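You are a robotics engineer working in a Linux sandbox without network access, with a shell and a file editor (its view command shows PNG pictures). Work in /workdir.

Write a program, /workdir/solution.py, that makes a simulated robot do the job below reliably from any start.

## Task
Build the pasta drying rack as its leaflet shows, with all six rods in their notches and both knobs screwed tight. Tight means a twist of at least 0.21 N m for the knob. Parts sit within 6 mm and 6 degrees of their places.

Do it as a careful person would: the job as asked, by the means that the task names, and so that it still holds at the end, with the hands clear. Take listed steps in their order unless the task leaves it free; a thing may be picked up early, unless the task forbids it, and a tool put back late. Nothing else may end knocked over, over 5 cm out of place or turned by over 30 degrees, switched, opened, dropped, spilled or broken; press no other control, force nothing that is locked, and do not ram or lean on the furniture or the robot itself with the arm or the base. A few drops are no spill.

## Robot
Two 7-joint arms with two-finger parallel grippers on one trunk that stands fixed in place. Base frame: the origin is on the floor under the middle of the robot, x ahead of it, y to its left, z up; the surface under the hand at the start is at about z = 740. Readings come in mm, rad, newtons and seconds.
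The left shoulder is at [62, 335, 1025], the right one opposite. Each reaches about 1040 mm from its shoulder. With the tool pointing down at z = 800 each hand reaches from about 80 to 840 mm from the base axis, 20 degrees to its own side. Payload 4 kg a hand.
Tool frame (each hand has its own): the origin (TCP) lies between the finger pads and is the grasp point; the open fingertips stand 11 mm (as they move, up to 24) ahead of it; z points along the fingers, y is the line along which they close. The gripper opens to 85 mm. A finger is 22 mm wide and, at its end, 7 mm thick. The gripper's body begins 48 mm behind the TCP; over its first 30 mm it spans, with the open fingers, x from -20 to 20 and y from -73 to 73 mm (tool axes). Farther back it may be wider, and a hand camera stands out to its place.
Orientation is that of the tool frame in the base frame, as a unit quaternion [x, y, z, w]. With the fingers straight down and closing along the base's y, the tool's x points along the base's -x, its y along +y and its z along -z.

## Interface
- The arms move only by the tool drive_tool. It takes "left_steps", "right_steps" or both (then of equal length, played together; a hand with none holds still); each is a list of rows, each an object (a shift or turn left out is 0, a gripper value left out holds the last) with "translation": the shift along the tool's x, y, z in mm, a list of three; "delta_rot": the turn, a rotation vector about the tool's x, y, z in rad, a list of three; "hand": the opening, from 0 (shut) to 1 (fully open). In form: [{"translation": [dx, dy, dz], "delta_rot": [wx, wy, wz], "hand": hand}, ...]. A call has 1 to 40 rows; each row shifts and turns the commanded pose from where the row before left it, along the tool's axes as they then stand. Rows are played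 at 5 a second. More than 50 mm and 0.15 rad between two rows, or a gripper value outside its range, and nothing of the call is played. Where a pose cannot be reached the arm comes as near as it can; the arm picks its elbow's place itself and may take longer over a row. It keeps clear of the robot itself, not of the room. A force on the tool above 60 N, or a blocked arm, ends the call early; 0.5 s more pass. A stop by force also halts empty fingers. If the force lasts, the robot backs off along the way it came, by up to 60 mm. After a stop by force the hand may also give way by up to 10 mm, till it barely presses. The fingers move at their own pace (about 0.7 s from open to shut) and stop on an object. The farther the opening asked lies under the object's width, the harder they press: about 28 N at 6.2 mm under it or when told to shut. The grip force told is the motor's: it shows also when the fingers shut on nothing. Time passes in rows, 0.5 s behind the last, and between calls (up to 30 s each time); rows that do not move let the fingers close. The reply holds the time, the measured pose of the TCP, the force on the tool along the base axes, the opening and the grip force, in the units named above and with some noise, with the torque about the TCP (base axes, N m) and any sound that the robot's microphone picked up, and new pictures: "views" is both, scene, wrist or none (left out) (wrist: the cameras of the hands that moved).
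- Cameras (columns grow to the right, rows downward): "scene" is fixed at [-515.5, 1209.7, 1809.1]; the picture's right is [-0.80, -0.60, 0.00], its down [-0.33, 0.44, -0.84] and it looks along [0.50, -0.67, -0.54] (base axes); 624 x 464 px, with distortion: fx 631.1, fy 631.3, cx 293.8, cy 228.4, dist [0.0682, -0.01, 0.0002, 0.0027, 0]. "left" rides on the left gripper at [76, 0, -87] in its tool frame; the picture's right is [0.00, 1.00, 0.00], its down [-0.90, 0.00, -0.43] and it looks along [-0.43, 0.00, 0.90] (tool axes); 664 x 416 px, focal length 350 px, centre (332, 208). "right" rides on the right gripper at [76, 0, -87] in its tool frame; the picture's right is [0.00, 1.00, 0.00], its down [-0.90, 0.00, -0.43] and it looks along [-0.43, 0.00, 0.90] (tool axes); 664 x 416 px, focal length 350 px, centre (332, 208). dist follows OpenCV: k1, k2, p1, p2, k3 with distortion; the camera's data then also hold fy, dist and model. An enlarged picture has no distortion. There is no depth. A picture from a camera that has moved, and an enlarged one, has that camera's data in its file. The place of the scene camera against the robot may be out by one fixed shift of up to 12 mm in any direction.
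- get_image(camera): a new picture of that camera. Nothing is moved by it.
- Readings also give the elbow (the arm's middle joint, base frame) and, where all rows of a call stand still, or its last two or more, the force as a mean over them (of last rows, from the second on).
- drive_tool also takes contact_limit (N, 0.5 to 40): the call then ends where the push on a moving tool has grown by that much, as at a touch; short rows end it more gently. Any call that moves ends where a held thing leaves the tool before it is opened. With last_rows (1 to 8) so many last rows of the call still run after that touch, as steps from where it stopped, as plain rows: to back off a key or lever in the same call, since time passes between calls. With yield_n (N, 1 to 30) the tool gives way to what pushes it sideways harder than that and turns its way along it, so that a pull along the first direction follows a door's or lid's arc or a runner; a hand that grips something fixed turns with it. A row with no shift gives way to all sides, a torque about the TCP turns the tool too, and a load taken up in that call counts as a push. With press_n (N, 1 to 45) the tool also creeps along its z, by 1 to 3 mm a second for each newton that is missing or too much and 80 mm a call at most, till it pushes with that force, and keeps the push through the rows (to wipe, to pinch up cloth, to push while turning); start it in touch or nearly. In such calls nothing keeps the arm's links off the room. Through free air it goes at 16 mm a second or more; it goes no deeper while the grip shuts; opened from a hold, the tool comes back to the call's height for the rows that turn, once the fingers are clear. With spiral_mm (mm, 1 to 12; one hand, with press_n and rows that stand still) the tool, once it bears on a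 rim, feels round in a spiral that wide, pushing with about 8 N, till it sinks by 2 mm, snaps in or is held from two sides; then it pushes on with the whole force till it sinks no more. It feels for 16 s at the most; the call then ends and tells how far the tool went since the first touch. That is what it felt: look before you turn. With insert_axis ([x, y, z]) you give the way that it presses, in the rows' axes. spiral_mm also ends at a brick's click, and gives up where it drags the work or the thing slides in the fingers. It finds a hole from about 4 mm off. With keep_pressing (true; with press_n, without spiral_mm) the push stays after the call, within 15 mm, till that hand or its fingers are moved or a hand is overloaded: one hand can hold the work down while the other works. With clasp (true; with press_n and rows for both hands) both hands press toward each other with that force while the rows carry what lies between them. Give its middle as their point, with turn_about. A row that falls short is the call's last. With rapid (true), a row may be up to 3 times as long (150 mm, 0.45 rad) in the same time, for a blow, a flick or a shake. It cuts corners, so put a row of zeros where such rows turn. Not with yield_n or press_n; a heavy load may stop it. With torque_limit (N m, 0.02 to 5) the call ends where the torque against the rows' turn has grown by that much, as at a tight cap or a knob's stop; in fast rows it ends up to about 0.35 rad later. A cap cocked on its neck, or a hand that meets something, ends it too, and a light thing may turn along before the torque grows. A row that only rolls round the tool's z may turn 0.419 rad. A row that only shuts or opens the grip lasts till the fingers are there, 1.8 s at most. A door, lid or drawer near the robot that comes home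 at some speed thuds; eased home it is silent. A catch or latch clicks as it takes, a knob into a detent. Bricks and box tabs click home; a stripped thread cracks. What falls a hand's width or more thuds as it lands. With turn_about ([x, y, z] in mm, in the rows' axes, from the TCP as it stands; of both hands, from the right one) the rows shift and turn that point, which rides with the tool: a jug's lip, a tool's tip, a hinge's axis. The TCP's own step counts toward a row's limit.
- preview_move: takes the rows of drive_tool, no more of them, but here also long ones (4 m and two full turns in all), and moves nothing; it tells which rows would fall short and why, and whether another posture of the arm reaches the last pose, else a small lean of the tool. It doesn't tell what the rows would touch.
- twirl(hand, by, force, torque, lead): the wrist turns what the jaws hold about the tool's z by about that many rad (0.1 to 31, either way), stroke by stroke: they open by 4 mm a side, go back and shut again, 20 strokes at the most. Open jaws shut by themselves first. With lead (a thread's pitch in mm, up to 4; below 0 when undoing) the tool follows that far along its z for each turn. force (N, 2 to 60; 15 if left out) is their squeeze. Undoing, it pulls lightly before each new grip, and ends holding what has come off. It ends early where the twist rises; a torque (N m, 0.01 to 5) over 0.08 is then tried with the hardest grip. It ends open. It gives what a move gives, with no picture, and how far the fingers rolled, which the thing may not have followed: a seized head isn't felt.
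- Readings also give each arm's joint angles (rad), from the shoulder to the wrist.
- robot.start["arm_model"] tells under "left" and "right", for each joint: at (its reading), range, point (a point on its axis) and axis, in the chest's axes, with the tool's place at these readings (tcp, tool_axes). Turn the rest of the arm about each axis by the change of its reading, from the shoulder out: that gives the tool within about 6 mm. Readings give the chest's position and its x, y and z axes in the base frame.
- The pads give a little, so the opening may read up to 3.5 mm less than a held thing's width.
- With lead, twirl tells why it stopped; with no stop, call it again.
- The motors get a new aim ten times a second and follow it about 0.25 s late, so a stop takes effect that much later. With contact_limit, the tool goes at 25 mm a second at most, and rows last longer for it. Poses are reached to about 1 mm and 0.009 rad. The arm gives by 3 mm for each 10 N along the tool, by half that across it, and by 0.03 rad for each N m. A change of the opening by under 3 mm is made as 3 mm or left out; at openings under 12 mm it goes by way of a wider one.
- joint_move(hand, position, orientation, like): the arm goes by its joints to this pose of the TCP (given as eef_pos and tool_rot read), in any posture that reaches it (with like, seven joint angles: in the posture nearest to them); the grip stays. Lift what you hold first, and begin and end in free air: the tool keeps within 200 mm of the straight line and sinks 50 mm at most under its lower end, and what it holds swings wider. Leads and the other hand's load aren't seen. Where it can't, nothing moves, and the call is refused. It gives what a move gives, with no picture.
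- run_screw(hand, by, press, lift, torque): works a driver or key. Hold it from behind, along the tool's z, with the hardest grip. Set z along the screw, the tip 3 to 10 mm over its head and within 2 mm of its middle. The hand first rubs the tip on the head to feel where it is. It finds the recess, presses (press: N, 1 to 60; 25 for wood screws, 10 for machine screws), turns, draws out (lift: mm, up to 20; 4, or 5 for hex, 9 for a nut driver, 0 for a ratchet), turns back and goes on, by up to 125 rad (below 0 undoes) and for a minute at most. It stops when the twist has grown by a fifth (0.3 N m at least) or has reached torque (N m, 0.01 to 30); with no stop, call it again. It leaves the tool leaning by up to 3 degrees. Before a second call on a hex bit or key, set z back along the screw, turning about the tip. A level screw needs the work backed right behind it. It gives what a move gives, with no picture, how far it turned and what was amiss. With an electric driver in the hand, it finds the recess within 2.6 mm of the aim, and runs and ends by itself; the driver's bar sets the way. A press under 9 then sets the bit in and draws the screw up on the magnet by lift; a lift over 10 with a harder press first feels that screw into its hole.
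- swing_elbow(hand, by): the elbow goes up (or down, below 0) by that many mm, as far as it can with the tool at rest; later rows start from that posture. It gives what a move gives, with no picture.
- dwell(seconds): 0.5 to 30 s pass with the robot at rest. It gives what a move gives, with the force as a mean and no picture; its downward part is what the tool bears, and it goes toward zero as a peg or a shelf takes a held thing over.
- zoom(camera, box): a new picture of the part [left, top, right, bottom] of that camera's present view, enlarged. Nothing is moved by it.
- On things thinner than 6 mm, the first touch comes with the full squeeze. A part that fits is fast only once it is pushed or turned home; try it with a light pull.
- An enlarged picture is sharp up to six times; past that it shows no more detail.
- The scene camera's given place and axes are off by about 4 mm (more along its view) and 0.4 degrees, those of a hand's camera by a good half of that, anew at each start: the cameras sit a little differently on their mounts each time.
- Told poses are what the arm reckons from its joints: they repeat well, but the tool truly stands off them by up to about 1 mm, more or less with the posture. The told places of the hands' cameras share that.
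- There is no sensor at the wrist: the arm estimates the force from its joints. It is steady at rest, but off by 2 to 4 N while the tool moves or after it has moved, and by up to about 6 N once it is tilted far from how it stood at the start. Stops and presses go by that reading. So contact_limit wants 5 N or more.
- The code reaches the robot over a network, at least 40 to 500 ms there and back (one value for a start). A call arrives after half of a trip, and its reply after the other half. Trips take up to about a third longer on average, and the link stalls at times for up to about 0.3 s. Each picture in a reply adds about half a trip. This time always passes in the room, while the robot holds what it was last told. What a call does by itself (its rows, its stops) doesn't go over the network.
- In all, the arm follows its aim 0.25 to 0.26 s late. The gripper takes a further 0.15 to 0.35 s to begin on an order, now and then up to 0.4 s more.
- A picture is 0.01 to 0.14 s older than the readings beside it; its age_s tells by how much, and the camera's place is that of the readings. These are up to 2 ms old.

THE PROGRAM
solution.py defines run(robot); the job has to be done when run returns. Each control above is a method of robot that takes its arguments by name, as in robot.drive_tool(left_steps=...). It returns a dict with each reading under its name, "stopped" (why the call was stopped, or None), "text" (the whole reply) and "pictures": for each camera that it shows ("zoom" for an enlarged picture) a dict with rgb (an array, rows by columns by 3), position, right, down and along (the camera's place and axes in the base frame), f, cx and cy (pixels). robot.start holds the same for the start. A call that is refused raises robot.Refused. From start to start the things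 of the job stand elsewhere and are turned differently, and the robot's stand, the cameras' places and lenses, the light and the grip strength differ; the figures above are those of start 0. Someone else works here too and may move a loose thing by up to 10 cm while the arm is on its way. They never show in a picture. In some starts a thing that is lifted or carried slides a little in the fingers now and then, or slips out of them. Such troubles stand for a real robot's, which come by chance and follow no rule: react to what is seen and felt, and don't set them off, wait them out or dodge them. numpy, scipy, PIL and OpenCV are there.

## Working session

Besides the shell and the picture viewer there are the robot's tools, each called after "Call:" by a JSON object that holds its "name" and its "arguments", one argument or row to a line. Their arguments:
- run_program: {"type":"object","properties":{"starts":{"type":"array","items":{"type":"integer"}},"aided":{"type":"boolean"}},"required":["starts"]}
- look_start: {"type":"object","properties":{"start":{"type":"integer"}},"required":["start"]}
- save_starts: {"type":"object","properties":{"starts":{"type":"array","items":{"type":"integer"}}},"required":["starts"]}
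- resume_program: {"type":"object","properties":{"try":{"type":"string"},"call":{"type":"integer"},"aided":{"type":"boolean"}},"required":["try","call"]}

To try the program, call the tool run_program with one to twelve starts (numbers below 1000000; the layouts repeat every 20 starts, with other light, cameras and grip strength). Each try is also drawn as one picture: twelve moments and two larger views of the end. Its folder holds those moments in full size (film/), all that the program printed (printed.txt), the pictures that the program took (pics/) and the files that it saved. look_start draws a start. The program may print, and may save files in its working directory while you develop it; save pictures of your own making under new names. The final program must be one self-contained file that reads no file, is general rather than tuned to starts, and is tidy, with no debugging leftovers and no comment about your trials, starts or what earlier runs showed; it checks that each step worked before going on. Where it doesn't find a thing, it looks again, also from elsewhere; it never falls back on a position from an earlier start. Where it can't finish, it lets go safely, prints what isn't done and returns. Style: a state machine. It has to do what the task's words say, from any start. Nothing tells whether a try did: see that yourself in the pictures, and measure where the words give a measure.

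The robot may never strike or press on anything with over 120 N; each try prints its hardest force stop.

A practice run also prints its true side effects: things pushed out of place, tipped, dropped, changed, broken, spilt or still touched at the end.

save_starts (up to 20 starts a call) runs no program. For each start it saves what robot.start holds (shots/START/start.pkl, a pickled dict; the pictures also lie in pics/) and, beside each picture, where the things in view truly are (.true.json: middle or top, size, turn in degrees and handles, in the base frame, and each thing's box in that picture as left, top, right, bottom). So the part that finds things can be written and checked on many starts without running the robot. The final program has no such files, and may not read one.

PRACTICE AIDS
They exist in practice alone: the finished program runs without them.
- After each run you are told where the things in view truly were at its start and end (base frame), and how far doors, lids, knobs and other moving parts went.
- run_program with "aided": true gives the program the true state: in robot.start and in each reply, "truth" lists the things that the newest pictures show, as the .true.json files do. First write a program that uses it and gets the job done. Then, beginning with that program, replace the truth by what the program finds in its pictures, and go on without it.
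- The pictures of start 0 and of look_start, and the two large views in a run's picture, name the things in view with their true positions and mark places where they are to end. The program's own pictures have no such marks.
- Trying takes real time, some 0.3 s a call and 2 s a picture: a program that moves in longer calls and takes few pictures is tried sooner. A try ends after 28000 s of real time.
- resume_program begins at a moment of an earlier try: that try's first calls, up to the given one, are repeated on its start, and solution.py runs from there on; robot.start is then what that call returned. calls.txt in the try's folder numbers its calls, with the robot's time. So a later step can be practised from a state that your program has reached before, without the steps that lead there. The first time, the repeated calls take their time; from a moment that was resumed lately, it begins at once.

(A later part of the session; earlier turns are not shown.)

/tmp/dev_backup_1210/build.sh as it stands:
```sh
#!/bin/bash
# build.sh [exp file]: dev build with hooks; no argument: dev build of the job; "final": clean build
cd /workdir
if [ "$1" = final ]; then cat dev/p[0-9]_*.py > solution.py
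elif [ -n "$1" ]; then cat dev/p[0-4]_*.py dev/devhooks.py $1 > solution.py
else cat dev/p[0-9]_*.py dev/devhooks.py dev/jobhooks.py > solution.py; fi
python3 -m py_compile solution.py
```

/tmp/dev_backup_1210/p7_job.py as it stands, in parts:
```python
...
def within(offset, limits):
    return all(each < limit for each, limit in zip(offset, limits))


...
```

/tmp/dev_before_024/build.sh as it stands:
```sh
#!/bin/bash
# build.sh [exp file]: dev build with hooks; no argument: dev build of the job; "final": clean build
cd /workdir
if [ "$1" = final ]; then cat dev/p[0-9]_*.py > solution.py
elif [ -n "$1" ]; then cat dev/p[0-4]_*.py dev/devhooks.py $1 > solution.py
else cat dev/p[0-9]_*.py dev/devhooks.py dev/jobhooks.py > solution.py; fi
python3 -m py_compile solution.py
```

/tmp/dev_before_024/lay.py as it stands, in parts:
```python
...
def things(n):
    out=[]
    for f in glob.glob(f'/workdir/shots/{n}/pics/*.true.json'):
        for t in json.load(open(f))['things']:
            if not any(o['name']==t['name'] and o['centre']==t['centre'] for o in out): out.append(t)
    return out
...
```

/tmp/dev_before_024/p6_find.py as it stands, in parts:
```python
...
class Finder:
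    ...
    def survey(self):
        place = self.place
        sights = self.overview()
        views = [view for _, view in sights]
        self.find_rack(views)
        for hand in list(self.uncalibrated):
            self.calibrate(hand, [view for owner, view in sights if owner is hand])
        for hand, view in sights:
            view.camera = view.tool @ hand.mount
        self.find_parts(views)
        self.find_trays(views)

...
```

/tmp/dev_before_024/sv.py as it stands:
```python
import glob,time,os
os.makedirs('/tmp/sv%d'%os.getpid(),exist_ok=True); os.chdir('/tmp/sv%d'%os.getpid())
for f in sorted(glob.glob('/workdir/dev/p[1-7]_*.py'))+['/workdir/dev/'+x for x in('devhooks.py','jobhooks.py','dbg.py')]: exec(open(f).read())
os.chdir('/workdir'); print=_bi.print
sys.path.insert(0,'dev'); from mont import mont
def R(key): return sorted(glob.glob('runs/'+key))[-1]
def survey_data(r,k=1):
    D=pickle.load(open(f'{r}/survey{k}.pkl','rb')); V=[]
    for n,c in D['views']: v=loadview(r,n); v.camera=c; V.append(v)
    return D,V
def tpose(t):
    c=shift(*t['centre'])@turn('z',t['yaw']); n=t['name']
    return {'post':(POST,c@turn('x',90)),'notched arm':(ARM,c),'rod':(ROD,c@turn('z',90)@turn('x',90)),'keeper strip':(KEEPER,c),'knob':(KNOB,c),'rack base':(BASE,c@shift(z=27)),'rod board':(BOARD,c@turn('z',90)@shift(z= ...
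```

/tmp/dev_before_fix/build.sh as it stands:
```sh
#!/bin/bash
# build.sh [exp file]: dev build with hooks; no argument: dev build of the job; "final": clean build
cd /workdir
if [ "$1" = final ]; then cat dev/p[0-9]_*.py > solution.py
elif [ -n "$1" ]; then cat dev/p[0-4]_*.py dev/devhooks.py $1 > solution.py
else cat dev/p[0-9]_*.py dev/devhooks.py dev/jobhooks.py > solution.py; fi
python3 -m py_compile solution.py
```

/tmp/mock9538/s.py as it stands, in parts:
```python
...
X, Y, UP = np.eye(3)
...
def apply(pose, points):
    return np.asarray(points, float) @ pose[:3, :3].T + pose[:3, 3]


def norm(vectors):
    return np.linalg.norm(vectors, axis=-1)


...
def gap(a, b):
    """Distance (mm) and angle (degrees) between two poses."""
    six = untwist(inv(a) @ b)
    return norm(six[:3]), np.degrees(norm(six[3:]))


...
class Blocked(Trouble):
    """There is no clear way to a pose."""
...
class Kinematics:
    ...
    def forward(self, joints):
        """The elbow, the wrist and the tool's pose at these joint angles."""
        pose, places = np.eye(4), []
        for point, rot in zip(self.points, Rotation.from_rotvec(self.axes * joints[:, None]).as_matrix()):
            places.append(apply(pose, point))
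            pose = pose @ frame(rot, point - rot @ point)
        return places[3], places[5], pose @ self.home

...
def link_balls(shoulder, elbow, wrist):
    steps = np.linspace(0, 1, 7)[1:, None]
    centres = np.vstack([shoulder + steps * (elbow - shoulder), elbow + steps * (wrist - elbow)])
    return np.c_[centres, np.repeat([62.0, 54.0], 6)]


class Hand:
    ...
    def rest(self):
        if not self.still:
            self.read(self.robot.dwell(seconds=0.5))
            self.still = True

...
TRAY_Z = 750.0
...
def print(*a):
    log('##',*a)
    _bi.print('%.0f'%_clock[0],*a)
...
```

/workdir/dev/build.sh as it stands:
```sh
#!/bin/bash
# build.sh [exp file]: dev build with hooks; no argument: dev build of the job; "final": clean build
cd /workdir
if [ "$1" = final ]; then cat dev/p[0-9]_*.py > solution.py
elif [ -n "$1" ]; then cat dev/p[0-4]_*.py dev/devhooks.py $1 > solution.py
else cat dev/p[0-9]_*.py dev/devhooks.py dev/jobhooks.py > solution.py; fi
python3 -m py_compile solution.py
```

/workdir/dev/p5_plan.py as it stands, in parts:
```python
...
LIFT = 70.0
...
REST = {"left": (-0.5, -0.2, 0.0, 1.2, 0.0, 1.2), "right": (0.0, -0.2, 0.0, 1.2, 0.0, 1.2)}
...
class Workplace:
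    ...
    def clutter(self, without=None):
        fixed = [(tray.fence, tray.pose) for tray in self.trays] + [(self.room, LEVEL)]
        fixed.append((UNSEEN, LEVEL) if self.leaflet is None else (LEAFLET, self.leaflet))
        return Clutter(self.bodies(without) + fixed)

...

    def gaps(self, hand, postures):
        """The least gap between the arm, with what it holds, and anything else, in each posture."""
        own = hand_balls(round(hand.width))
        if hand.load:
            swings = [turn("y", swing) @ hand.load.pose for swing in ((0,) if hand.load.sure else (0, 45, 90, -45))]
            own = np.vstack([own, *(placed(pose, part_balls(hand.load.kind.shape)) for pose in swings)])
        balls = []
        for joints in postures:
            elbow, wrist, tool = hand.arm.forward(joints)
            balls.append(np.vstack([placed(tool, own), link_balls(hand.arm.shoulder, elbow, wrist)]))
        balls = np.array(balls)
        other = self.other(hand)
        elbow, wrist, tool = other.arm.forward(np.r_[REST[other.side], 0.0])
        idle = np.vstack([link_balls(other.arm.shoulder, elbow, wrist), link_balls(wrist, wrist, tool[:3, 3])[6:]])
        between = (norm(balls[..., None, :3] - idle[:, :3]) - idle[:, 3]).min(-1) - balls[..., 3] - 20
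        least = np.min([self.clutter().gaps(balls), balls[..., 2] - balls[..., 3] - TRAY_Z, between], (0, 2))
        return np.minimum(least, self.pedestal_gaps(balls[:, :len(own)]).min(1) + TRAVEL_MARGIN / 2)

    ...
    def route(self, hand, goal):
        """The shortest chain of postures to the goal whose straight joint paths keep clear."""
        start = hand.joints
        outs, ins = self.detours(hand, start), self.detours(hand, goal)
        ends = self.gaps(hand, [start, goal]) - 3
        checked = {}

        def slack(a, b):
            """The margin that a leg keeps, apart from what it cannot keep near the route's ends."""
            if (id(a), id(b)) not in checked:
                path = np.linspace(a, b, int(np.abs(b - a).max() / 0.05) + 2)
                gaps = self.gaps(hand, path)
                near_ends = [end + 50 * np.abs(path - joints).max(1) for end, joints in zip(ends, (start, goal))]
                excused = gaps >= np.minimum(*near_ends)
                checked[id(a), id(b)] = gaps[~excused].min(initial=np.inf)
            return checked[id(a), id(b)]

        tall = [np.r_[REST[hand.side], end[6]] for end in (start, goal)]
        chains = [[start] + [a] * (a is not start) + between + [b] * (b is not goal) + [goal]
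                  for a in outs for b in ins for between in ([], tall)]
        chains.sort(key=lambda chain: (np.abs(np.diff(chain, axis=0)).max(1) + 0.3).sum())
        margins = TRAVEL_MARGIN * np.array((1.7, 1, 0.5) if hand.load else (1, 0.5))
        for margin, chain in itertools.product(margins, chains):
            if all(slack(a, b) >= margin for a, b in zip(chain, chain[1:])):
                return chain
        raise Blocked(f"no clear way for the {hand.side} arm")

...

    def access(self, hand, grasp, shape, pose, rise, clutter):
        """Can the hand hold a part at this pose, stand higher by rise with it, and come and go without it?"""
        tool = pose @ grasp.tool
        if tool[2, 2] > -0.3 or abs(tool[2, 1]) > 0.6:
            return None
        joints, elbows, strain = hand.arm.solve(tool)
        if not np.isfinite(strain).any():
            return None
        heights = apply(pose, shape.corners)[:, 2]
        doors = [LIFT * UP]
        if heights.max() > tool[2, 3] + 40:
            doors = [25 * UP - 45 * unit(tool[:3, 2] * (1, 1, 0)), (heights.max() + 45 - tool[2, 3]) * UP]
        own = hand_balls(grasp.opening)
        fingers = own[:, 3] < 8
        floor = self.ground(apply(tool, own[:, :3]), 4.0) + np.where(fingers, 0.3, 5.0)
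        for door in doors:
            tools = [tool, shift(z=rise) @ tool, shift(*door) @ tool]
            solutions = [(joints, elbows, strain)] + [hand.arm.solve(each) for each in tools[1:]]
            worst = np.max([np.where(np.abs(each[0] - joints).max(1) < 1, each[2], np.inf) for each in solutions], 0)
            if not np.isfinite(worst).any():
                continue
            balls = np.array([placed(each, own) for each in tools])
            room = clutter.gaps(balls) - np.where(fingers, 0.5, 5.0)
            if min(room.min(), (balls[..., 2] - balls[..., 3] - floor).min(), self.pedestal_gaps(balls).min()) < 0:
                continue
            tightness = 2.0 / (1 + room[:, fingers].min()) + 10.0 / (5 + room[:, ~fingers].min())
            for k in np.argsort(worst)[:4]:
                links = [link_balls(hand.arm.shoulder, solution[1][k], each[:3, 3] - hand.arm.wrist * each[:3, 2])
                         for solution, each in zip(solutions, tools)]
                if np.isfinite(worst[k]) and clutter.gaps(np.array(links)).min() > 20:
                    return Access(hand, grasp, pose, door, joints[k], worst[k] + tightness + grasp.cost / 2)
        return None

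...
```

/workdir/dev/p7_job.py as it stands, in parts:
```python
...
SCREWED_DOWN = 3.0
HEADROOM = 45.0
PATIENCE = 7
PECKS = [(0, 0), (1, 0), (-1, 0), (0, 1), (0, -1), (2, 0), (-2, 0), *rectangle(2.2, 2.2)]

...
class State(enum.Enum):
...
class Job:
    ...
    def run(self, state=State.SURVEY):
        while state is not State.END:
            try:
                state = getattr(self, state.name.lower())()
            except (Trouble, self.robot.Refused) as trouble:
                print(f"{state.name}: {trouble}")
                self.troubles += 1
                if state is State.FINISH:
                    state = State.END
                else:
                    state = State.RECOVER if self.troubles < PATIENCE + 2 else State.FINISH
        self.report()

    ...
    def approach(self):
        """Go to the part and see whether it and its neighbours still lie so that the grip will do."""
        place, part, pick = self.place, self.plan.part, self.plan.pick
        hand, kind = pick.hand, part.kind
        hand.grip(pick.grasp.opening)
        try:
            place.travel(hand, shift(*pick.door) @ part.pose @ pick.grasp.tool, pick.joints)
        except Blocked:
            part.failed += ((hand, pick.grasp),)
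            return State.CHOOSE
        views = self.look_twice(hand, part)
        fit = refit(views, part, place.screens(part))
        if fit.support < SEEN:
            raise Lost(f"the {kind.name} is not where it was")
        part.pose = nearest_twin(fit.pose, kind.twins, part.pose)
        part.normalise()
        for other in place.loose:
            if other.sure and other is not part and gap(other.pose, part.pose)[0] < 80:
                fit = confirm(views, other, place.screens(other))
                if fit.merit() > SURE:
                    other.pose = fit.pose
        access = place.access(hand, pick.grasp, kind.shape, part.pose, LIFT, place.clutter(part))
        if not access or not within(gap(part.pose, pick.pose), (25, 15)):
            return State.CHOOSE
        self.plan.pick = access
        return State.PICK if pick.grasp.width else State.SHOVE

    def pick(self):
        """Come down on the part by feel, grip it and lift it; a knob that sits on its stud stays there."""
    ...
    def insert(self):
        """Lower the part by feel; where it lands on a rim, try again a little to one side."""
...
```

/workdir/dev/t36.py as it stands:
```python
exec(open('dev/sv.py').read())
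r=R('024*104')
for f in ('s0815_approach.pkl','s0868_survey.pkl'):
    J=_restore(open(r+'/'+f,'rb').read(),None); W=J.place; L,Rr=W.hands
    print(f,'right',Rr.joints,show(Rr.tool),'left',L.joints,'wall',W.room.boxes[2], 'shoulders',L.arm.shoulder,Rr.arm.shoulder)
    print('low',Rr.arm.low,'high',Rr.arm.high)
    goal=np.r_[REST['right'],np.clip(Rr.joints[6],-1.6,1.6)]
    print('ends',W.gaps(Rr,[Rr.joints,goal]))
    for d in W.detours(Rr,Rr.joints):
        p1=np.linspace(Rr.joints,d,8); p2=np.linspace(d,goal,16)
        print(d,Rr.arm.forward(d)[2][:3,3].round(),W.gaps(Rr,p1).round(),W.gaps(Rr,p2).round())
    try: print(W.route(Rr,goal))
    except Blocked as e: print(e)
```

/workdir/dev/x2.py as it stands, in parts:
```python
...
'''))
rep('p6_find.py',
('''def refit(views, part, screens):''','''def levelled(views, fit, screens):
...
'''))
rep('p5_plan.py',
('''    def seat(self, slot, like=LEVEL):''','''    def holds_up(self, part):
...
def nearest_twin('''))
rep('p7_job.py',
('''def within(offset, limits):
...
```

View /tmp/m.png

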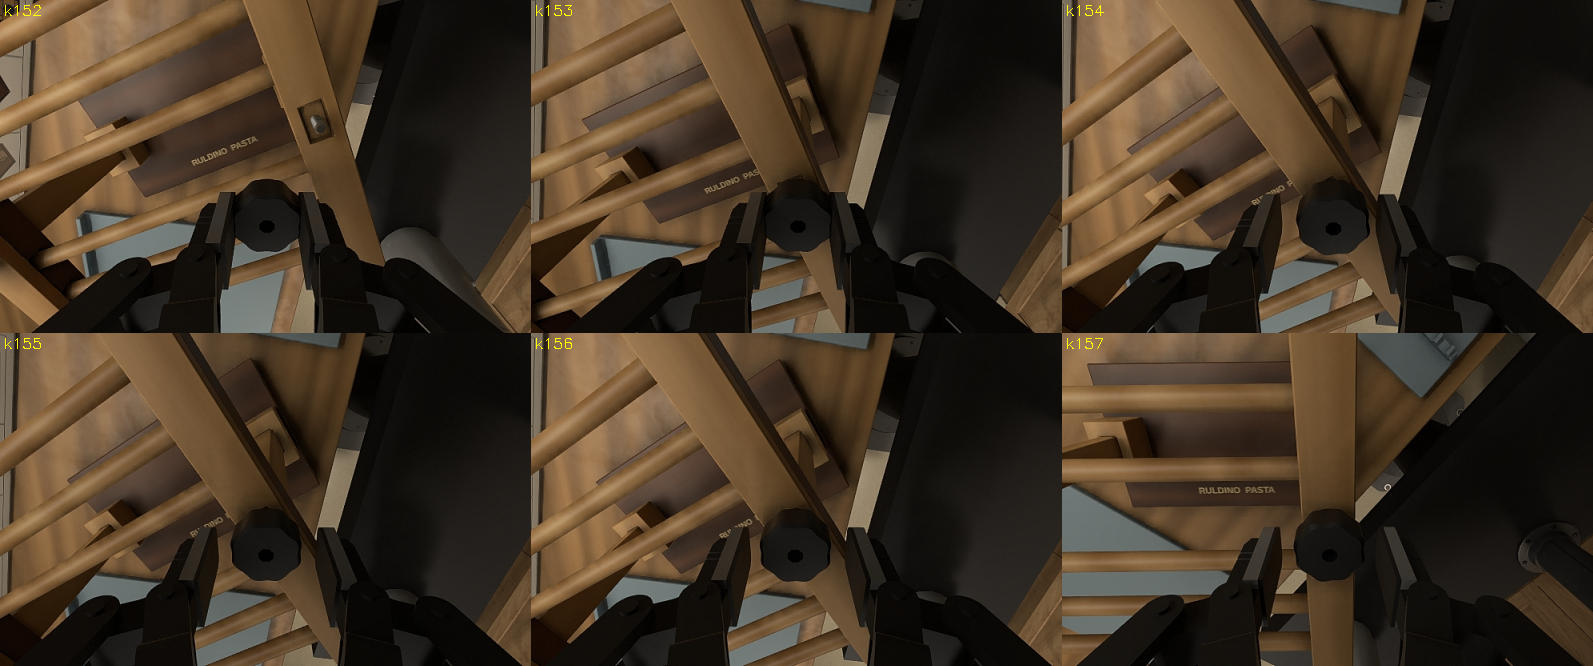

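```bash
cd /workdir && export OMP_NUM_THREADS=1 && rm -rf /tmp/dev_before_025 && cp -r dev /tmp/dev_before_025 && cat > /tmp/e.py <<'E'
import sys; sys.path.insert(0,'dev'); from rep import *
rep('p5_plan.py',
('''    def gaps(self, hand, postures):
''','''    def idle_gaps(self, hand, balls):
        """The gaps between these balls and the other arm, where it stands at rest."""
        other = self.other(hand)
        elbow, wrist, tool = other.arm.forward(np.r_[REST[other.side], 0.0])
        idle = np.vstack([link_balls(other.arm.shoulder, elbow, wrist), link_balls(wrist, wrist, tool[:3, 3])[6:]])
        return (norm(balls[..., None, :3] - idle[:, :3]) - idle[:, 3]).min(-1) - balls[..., 3] - 20

    def gaps(self, hand, postures):
'''),
('''        other = self.other(hand)
        elbow, wrist, tool = other.arm.forward(np.r_[REST[other.side], 0.0])
        idle = np.vstack([link_balls(other.arm.shoulder, elbow, wrist), link_balls(wrist, wrist, tool[:3, 3])[6:]])
        between = (norm(balls[..., None, :3] - idle[:, :3]) - idle[:, 3]).min(-1) - balls[..., 3] - 20
        least = np.min([self.clutter().gaps(balls), balls[..., 2] - balls[..., 3] - TRAY_Z, between], (0, 2))
''','''        heights = balls[..., 2] - balls[..., 3] - TRAY_Z
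        least = np.min([self.clutter().gaps(balls), heights, self.idle_gaps(hand, balls)], (0, 2))
'''),
('(1.7, 1, 0.5) if hand.load else (1, 0.5))','(1.7, 1, 0.5) if hand.load else (1, 0.5, 0.2))'),
('def access(self, hand, grasp, shape, pose, rise, clutter):','def access(self, hand, grasp, shape, pose, rise, clutter, leeway=0.0):'),
('''+ np.where(fingers, 0.3, 5.0)
''','''+ np.where(fingers, 0.3, 5.0) - leeway
'''),
('room = clutter.gaps(balls) - np.where(fingers, 0.5, 5.0)\n','room = clutter.gaps(balls) - np.where(fingers, 0.5, 5.0) + leeway\n'),
('''                if np.isfinite(worst[k]) and clutter.gaps(np.array(links)).min() > 20:
''','''                free = min(clutter.gaps(links).min() - 20, self.idle_gaps(hand, np.hstack([links, balls])).min())
                if np.isfinite(worst[k]) and free > -leeway:
'''),
('''                links = [link_balls(hand.arm.shoulder, solution[1][k], each[:3, 3] - hand.arm.wrist * each[:3, 2])
                         for solution, each in zip(solutions, tools)]
''','''                links = np.array([link_balls(hand.arm.shoulder, solution[1][k], apply(each, -hand.arm.wrist * UP))
                                  for solution, each in zip(solutions, tools)])
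'''),
)
rep('p6_find.py',
('''        views = [view for _, view in sights]
''','''        views = [view for _, view in sights]
        if not views:
            raise Blocked("neither hand gets to a place from which it sees the table")
'''))
rep('p7_job.py',
('''            except (Trouble, self.robot.Refused) as trouble:
''','''            except Exception as trouble:
'''),
('''        access = place.access(hand, pick.grasp, kind.shape, part.pose, LIFT, place.clutter(part))
        if not access or not within(gap(part.pose, pick.pose), (25, 15)):
            return State.CHOOSE
''','''        if not within(gap(part.pose, pick.pose), (25, 15)):
            return State.CHOOSE
        access = place.access(hand, pick.grasp, kind.shape, part.pose, LIFT, place.clutter(part), LEEWAY)
        if not access:
            part.failed += ((hand, pick.grasp),)
            return State.CHOOSE
'''),
('HEADROOM = 45.0\n','HEADROOM = 45.0\nLEEWAY = 1.2\n'),
)
E
python3 /tmp/e.py && python3 dev/t36.py 2>&1 | cut -c1-200 | grep -v "^\[" ; cat dev/mock.py | head -80
```

```text
s0815_approach.pkl right [ 1.13  1.26  0.03  0.34  0.21  1.47 -1.27] [444.7, 300.8, 842.3] [-7.66, -14.32, 179.34] left [-0.49 -0.2   0.01  1.2   0.    1.2   1.6 ] wall ((-300, -1200, 0), (1500, -455.
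low [-3.05 -2.2  -3.05  0.03 -3.05 -2.04 -3.05] high [3.05 2.2  3.05 2.53 3.05 2.04 3.05]
ends [22.26 28.09]
s0868_survey.pkl right [ 1.22  1.11 -0.07  0.67 -0.07  1.43  2.07] [236.9, 311.9, 843.3] [-170.19, -8.36, 179.51] left [-0.49 -0.2   0.01  1.2   0.    1.2   1.6 ] wall ((-300, -1200, 0), (1500, -455.0
low [-3.05 -2.2  -3.05  0.03 -3.05 -2.04 -3.05] high [3.05 2.2  3.05 2.53 3.05 2.04 3.05]
ends [15.3  57.63]
# offline kinematic dry run: mock.py starts...
import sys,os,pickle,glob,time,numpy as np
sys.path.insert(0,'/workdir/dev'); from lay import things
src=''.join(open(f).read() for f in sorted(glob.glob('/workdir/dev/p[0-9]_*.py'))+['/workdir/dev/devhooks.py','/workdir/dev/jobhooks.py'])
d=f'/tmp/mock{os.getpid()}'; os.makedirs(d,exist_ok=True); os.chdir(d); open('s.py','w').write(src)
exec(compile(src,d+'/s.py','exec'))
class Fit:
    def __init__(s,views,shape,guess,dev,screens=()): s.pose=guess; s.support=1; s.length=500; s.information=np.eye(6); s.shape=shape
    def merit(s): return 1
    gain=merit
calibrate=lambda h,v,s,p,d:p
Finder.survey=_truth_survey
levelled=lambda v,f,s:f
refit=lambda v,p,s:Fit(v,p.kind.shape,p.pose,0)
def _insp(s,p):
    log('inspect',len(s.close_views(p.corners,220))); p.sure=True; return True
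Finder.inspect=_insp
_JOB=[None]; _ji=Job.__init__
def _ji2(s,r): _ji(s,r); _JOB[0]=s
Job.__init__=_ji2
class Mock:
    class Refused(Exception): pass
    def __init__(s,n):
        s.start=pickle.load(open(f'/workdir/shots/{n}/start.pkl','rb')); s.start['truth']=things(n); s.t=0; s.calls=0; s.pics=0
        chest=frame(np.array(s.start['chest axes']).T,s.start['chest position'])
        s.k={h:Kinematics(s.start['arm_model'][h],chest) for h in('left','right')}
        s.q={h:np.array(s.start[h+'_joint angles']) for h in s.k}; s.T={h:s.k[h].forward(s.q[h])[2] for h in s.k}; s.w={h:85 for h in s.k}
    def reply(s,**k):
        s.calls+=1; s.t+=0.3; r=dict(stopped=None,text='',clock=s.t,pictures={}); r.update(k)
        for h in s.k: r.update({h+'_tool_rot':Rotation.from_matrix(s.T[h][:3,:3]).as_quat(),h+'_eef_pos':s.T[h][:3,3],h+'_joint angles':s.q[h],h+'_grip_width':s.w[h],h+'_finger_force':0,h+'_contact_force':[0,0,0],h+'_torque':[0,0,0]})
        return r
    def dwell(s,seconds): s.t+=seconds; return s.reply()
    def joint_move(s,hand,position,orientation,like):
        s.t+=np.abs(s.q[hand]-like).max()/0.33+0.5; s.q[hand]=np.array(like); s.T[hand]=frame(Rotation.from_quat(orientation).as_matrix(),position); return s.reply()
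    def drive_tool(s,left_steps=None,right_steps=None,**o):
        h='left' if left_steps else 'right'; rows=left_steps or right_steps; s.t+=0.5+0.2*len(rows)
        for r in rows:
            assert norm(r.get('translation',[0,0,0]))<=50
            s.T[h]=s.T[h]@twist(np.r_[r.get('translation',[0,0,0]),r.get('delta_rot',[0,0,0])])
            if 'hand' in r: s.w[h]=r['hand']*85 or _JOB[0].plan.pick.grasp.width
            q,_,c=s.k[h].solve(s.T[h]); ch=np.where(np.isfinite(c),np.abs(q-s.q[h]).max(1),np.inf)
            if 'translation' not in r: pass
            elif ch.min()>0.6: _bi.print('  !! drive out of reach',h,show(s.T[h]),sys._getframe(5).f_code.co_name,sys._getframe(6).f_code.co_name)
            else: s.q[h]=q[np.argmin(ch)]
        return s.reply()
    def twirl(s,hand,by,**k): s.t+=30; s.w[hand]=45; return s.reply(stopped='torque')
    def get_image(s,camera): s.pics+=1; return s.reply(pictures=s.start['pictures'])
    def zoom(s,camera,box): s.pics+=1; return s.reply(pictures={'zoom':s.start['pictures'][camera]})
_pk.dump=lambda *a:None; _state=lambda j:b''
if os.environ.get('PATCH'): exec(open('/workdir/'+os.environ['PATCH']).read())
for n in map(int,sys.argv[1:]):
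    m=Mock(n); t=time.time(); run(m); _bi.print(n,'sim %.0f s, calls %d, pics %d, real %.0f s, built %d'%(m.t,m.calls,m.pics,time.time()-t,len(_JOB[0].place.built)),d,flush=True)
```

```bash
cd /workdir && export OMP_NUM_THREADS=1 && python3 dev/t36.py 2>&1 | grep -A3 "array\|no clear" | cut -c1-200 | head; (python3 dev/mock.py 4 3 16 13 8 > /tmp/mockA.txt 2>&1 &) ; python3 dev/mock.py 15 0 1 7 12 > /tmp/mockB.txt 2>&1; sleep 20; cat /tmp/mockA.txt /tmp/mockB.txt; awk 'length>120' dev/p*_*.py
```

```text
[array([ 1.13,  1.26,  0.03,  0.34,  0.21,  1.47, -1.27]), array([ 1.13,  0.96,  0.03,  0.34,  0.21,  1.47, -1.27]), array([ 0.  , -0.2 ,  0.  ,  1.2 ,  0.  ,  1.2 , -1.27])]
s0868_survey.pkl right [ 1.22  1.11 -0.07  0.67 -0.07  1.43  2.07] [236.9, 311.9, 843.3] [-170.19, -8.36, 179.51] left [-0.49 -0.2   0.01  1.2   0.    1.2   1.6 ] wall ((-300, -1200, 0), (1500, -455.0
low [-3.05 -2.2  -3.05  0.03 -3.05 -2.04 -3.05] high [3.05 2.2  3.05 2.53 3.05 2.04 3.05]
ends [15.3  57.63]
--
[array([ 1.22,  1.11, -0.07,  0.67, -0.07,  1.43,  2.07]), array([ 1.22,  0.81, -0.07,  0.67, -0.07,  1.43,  2.07]), array([ 0. , -0.2,  0. ,  1.2,  0. ,  1.2,  1.6])]
1217 The rack is built and both knobs are tight.
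4 sim 1217 s, calls 841, pics 164, real 90 s, built 14 /tmp/mock10242
1153 The rack is built and both knobs are tight.
3 sim 1153 s, calls 794, pics 159, real 65 s, built 14 /tmp/mock10242
1041 The rack is built and both knobs are tight.
16 sim 1041 s, calls 731, pics 151, real 19 s, built 14 /tmp/mock10242
1085 The rack is built and both knobs are tight.
13 sim 1085 s, calls 770, pics 155, real 23 s, built 14 /tmp/mock10242
1005 The rack is built and both knobs are tight.
15 sim 1005 s, calls 727, pics 152, real 18 s, built 14 /tmp/mock10243
1177 The rack is built and both knobs are tight.
0 sim 1177 s, calls 790, pics 156, real 31 s, built 14 /tmp/mock10243
1065 The rack is built and both knobs are tight.
1 sim 1065 s, calls 764, pics 155, real 24 s, built 14 /tmp/mock10243
1176 The rack is built and both knobs are tight.
7 sim 1176 s, calls 818, pics 162, real 73 s, built 14 /tmp/mock10243
1022 CHOOSE: no knob is in sight that can be gripped and brought to its place
1245 The rack is built and both knobs are tight.
12 sim 1245 s, calls 843, pics 168, real 34 s, built 14 /tmp/mock10243
```

```bash
cd /workdir && cat /tmp/mockA.txt | tail -3; grep -n "STATE approach.*knob\|##\|STATE lay\|inspect" /tmp/mock10243/log.txt | grep -v misfit | tail -24 | cut -c1-230; python3 - <<'E'
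import sys; sys.path.insert(0,'/workdir/dev')
from lay import things
for t in things(12):
    if t['name'] in('knob','rack base'): print(t['name'],t['centre'],t['yaw'],t['tilt'])
E
```

```text
16 sim 1041 s, calls 731, pics 151, real 19 s, built 14 /tmp/mock10242
1085 The rack is built and both knobs are tight.
13 sim 1085 s, calls 770, pics 155, real 23 s, built 14 /tmp/mock10242
1057: 962.7 STATE lay_down call 2221
1062: 973.8 STATE approach call 2230 knob left tilt 0/0 [430.0, 360.0, 756.0] [60.0, 0.0, 0.0] -> [413.0, 236.9, 978.0] [2.0, 0.0, 0.0]
1087:1064.6 ## The rack is built and both knobs are tight.
1387: 860.8 inspect 2
1393: 879.9 inspect 3
1394: 879.9 STATE approach call 2919 knob left tilt 52/7 [287.0, 303.0, 755.0] [-90.0, 67.5, 90.0] -> [410.0, 420.0, 765.0] [0.0, 67.5, -90.0]
1399: 900.0 STATE lay_down call 2937
1408: 929.4 STATE approach call 2950 knob left tilt 15/15 [250.0, 452.0, 760.0] [-17.0, 0.0, 0.0] -> [430.0, 500.0, 760.0] [0.0, 0.0, 0.0]
1414: 954.7 STATE lay_down call 2969
1419: 966.9 STATE approach call 2978 knob left tilt 0/0 [430.0, 500.0, 756.0] [-0.0, 0.0, -0.0] -> [424.0, 14.3, 978.0] [-94.0, 0.0, 0.0]
1438:1044.3 STATE approach call 3023 knob left tilt 60/30 [410.0, 420.0, 761.0] [-0.0, 67.5, -90.0] -> [450.0, 480.0, 760.0] [-120.0, 0.0, 0.0]
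1445:1072.4 STATE lay_down call 3043
1451:1092.8 STATE approach call 3053 knob left tilt 0/0 [450.0, 480.0, 756.0] [-120.0, 0.0, 0.0] -> [440.0, 243.7, 978.0] [-139.0, 0.0, 0.0]
1472:1176.5 ## The rack is built and both knobs are tight.
1782: 901.7 inspect 3
1783: 901.7 STATE approach call 3738 knob left tilt 60/30 [228.0, 422.0, 755.0] [-167.0, 67.5, 90.0] -> [430.0, 400.0, 760.0] [-90.0, 0.0, 0.0]
1789: 924.5 STATE lay_down call 3757
1796: 945.8 STATE approach call 3768 knob left tilt 0/0 [430.0, 400.0, 756.0] [-90.0, 0.0, 0.0] -> [399.0, -27.1, 978.0] [-142.0, 0.0, 0.0]
1814:1022.0 ## CHOOSE: no knob is in sight that can be gripped and brought to its place
1843:1116.3 inspect 3
1844:1116.3 STATE approach call 3865 knob left tilt 60/30 [228.0, 422.0, 755.0] [-167.0, 67.5, 90.0] -> [330.0, 600.0, 750.0] [-60.0, 0.0, 0.0]
1850:1139.1 STATE lay_down call 3884
1857:1160.3 STATE approach call 3895 knob left tilt 0/0 [330.0, 600.0, 746.0] [-60.0, 0.0, 0.0] -> [427.0, 201.1, 978.0] [173.0, 0.0, 0.0]
1880:1245.1 ## The rack is built and both knobs are tight.
rack base [413.0, 87.0, 767.0] -97.0 0
knob [228.0, 422.0, 755.0] 103.0 90
```

```bash
cd /workdir && sleep 30; cat /tmp/mockA.txt | tail -4; dev/build.sh
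```

```text
1085 The rack is built and both knobs are tight.
13 sim 1085 s, calls 770, pics 155, real 23 s, built 14 /tmp/mock10242
1107 The rack is built and both knobs are tight.
8 sim 1107 s, calls 771, pics 156, real 23 s, built 14 /tmp/mock10242
```

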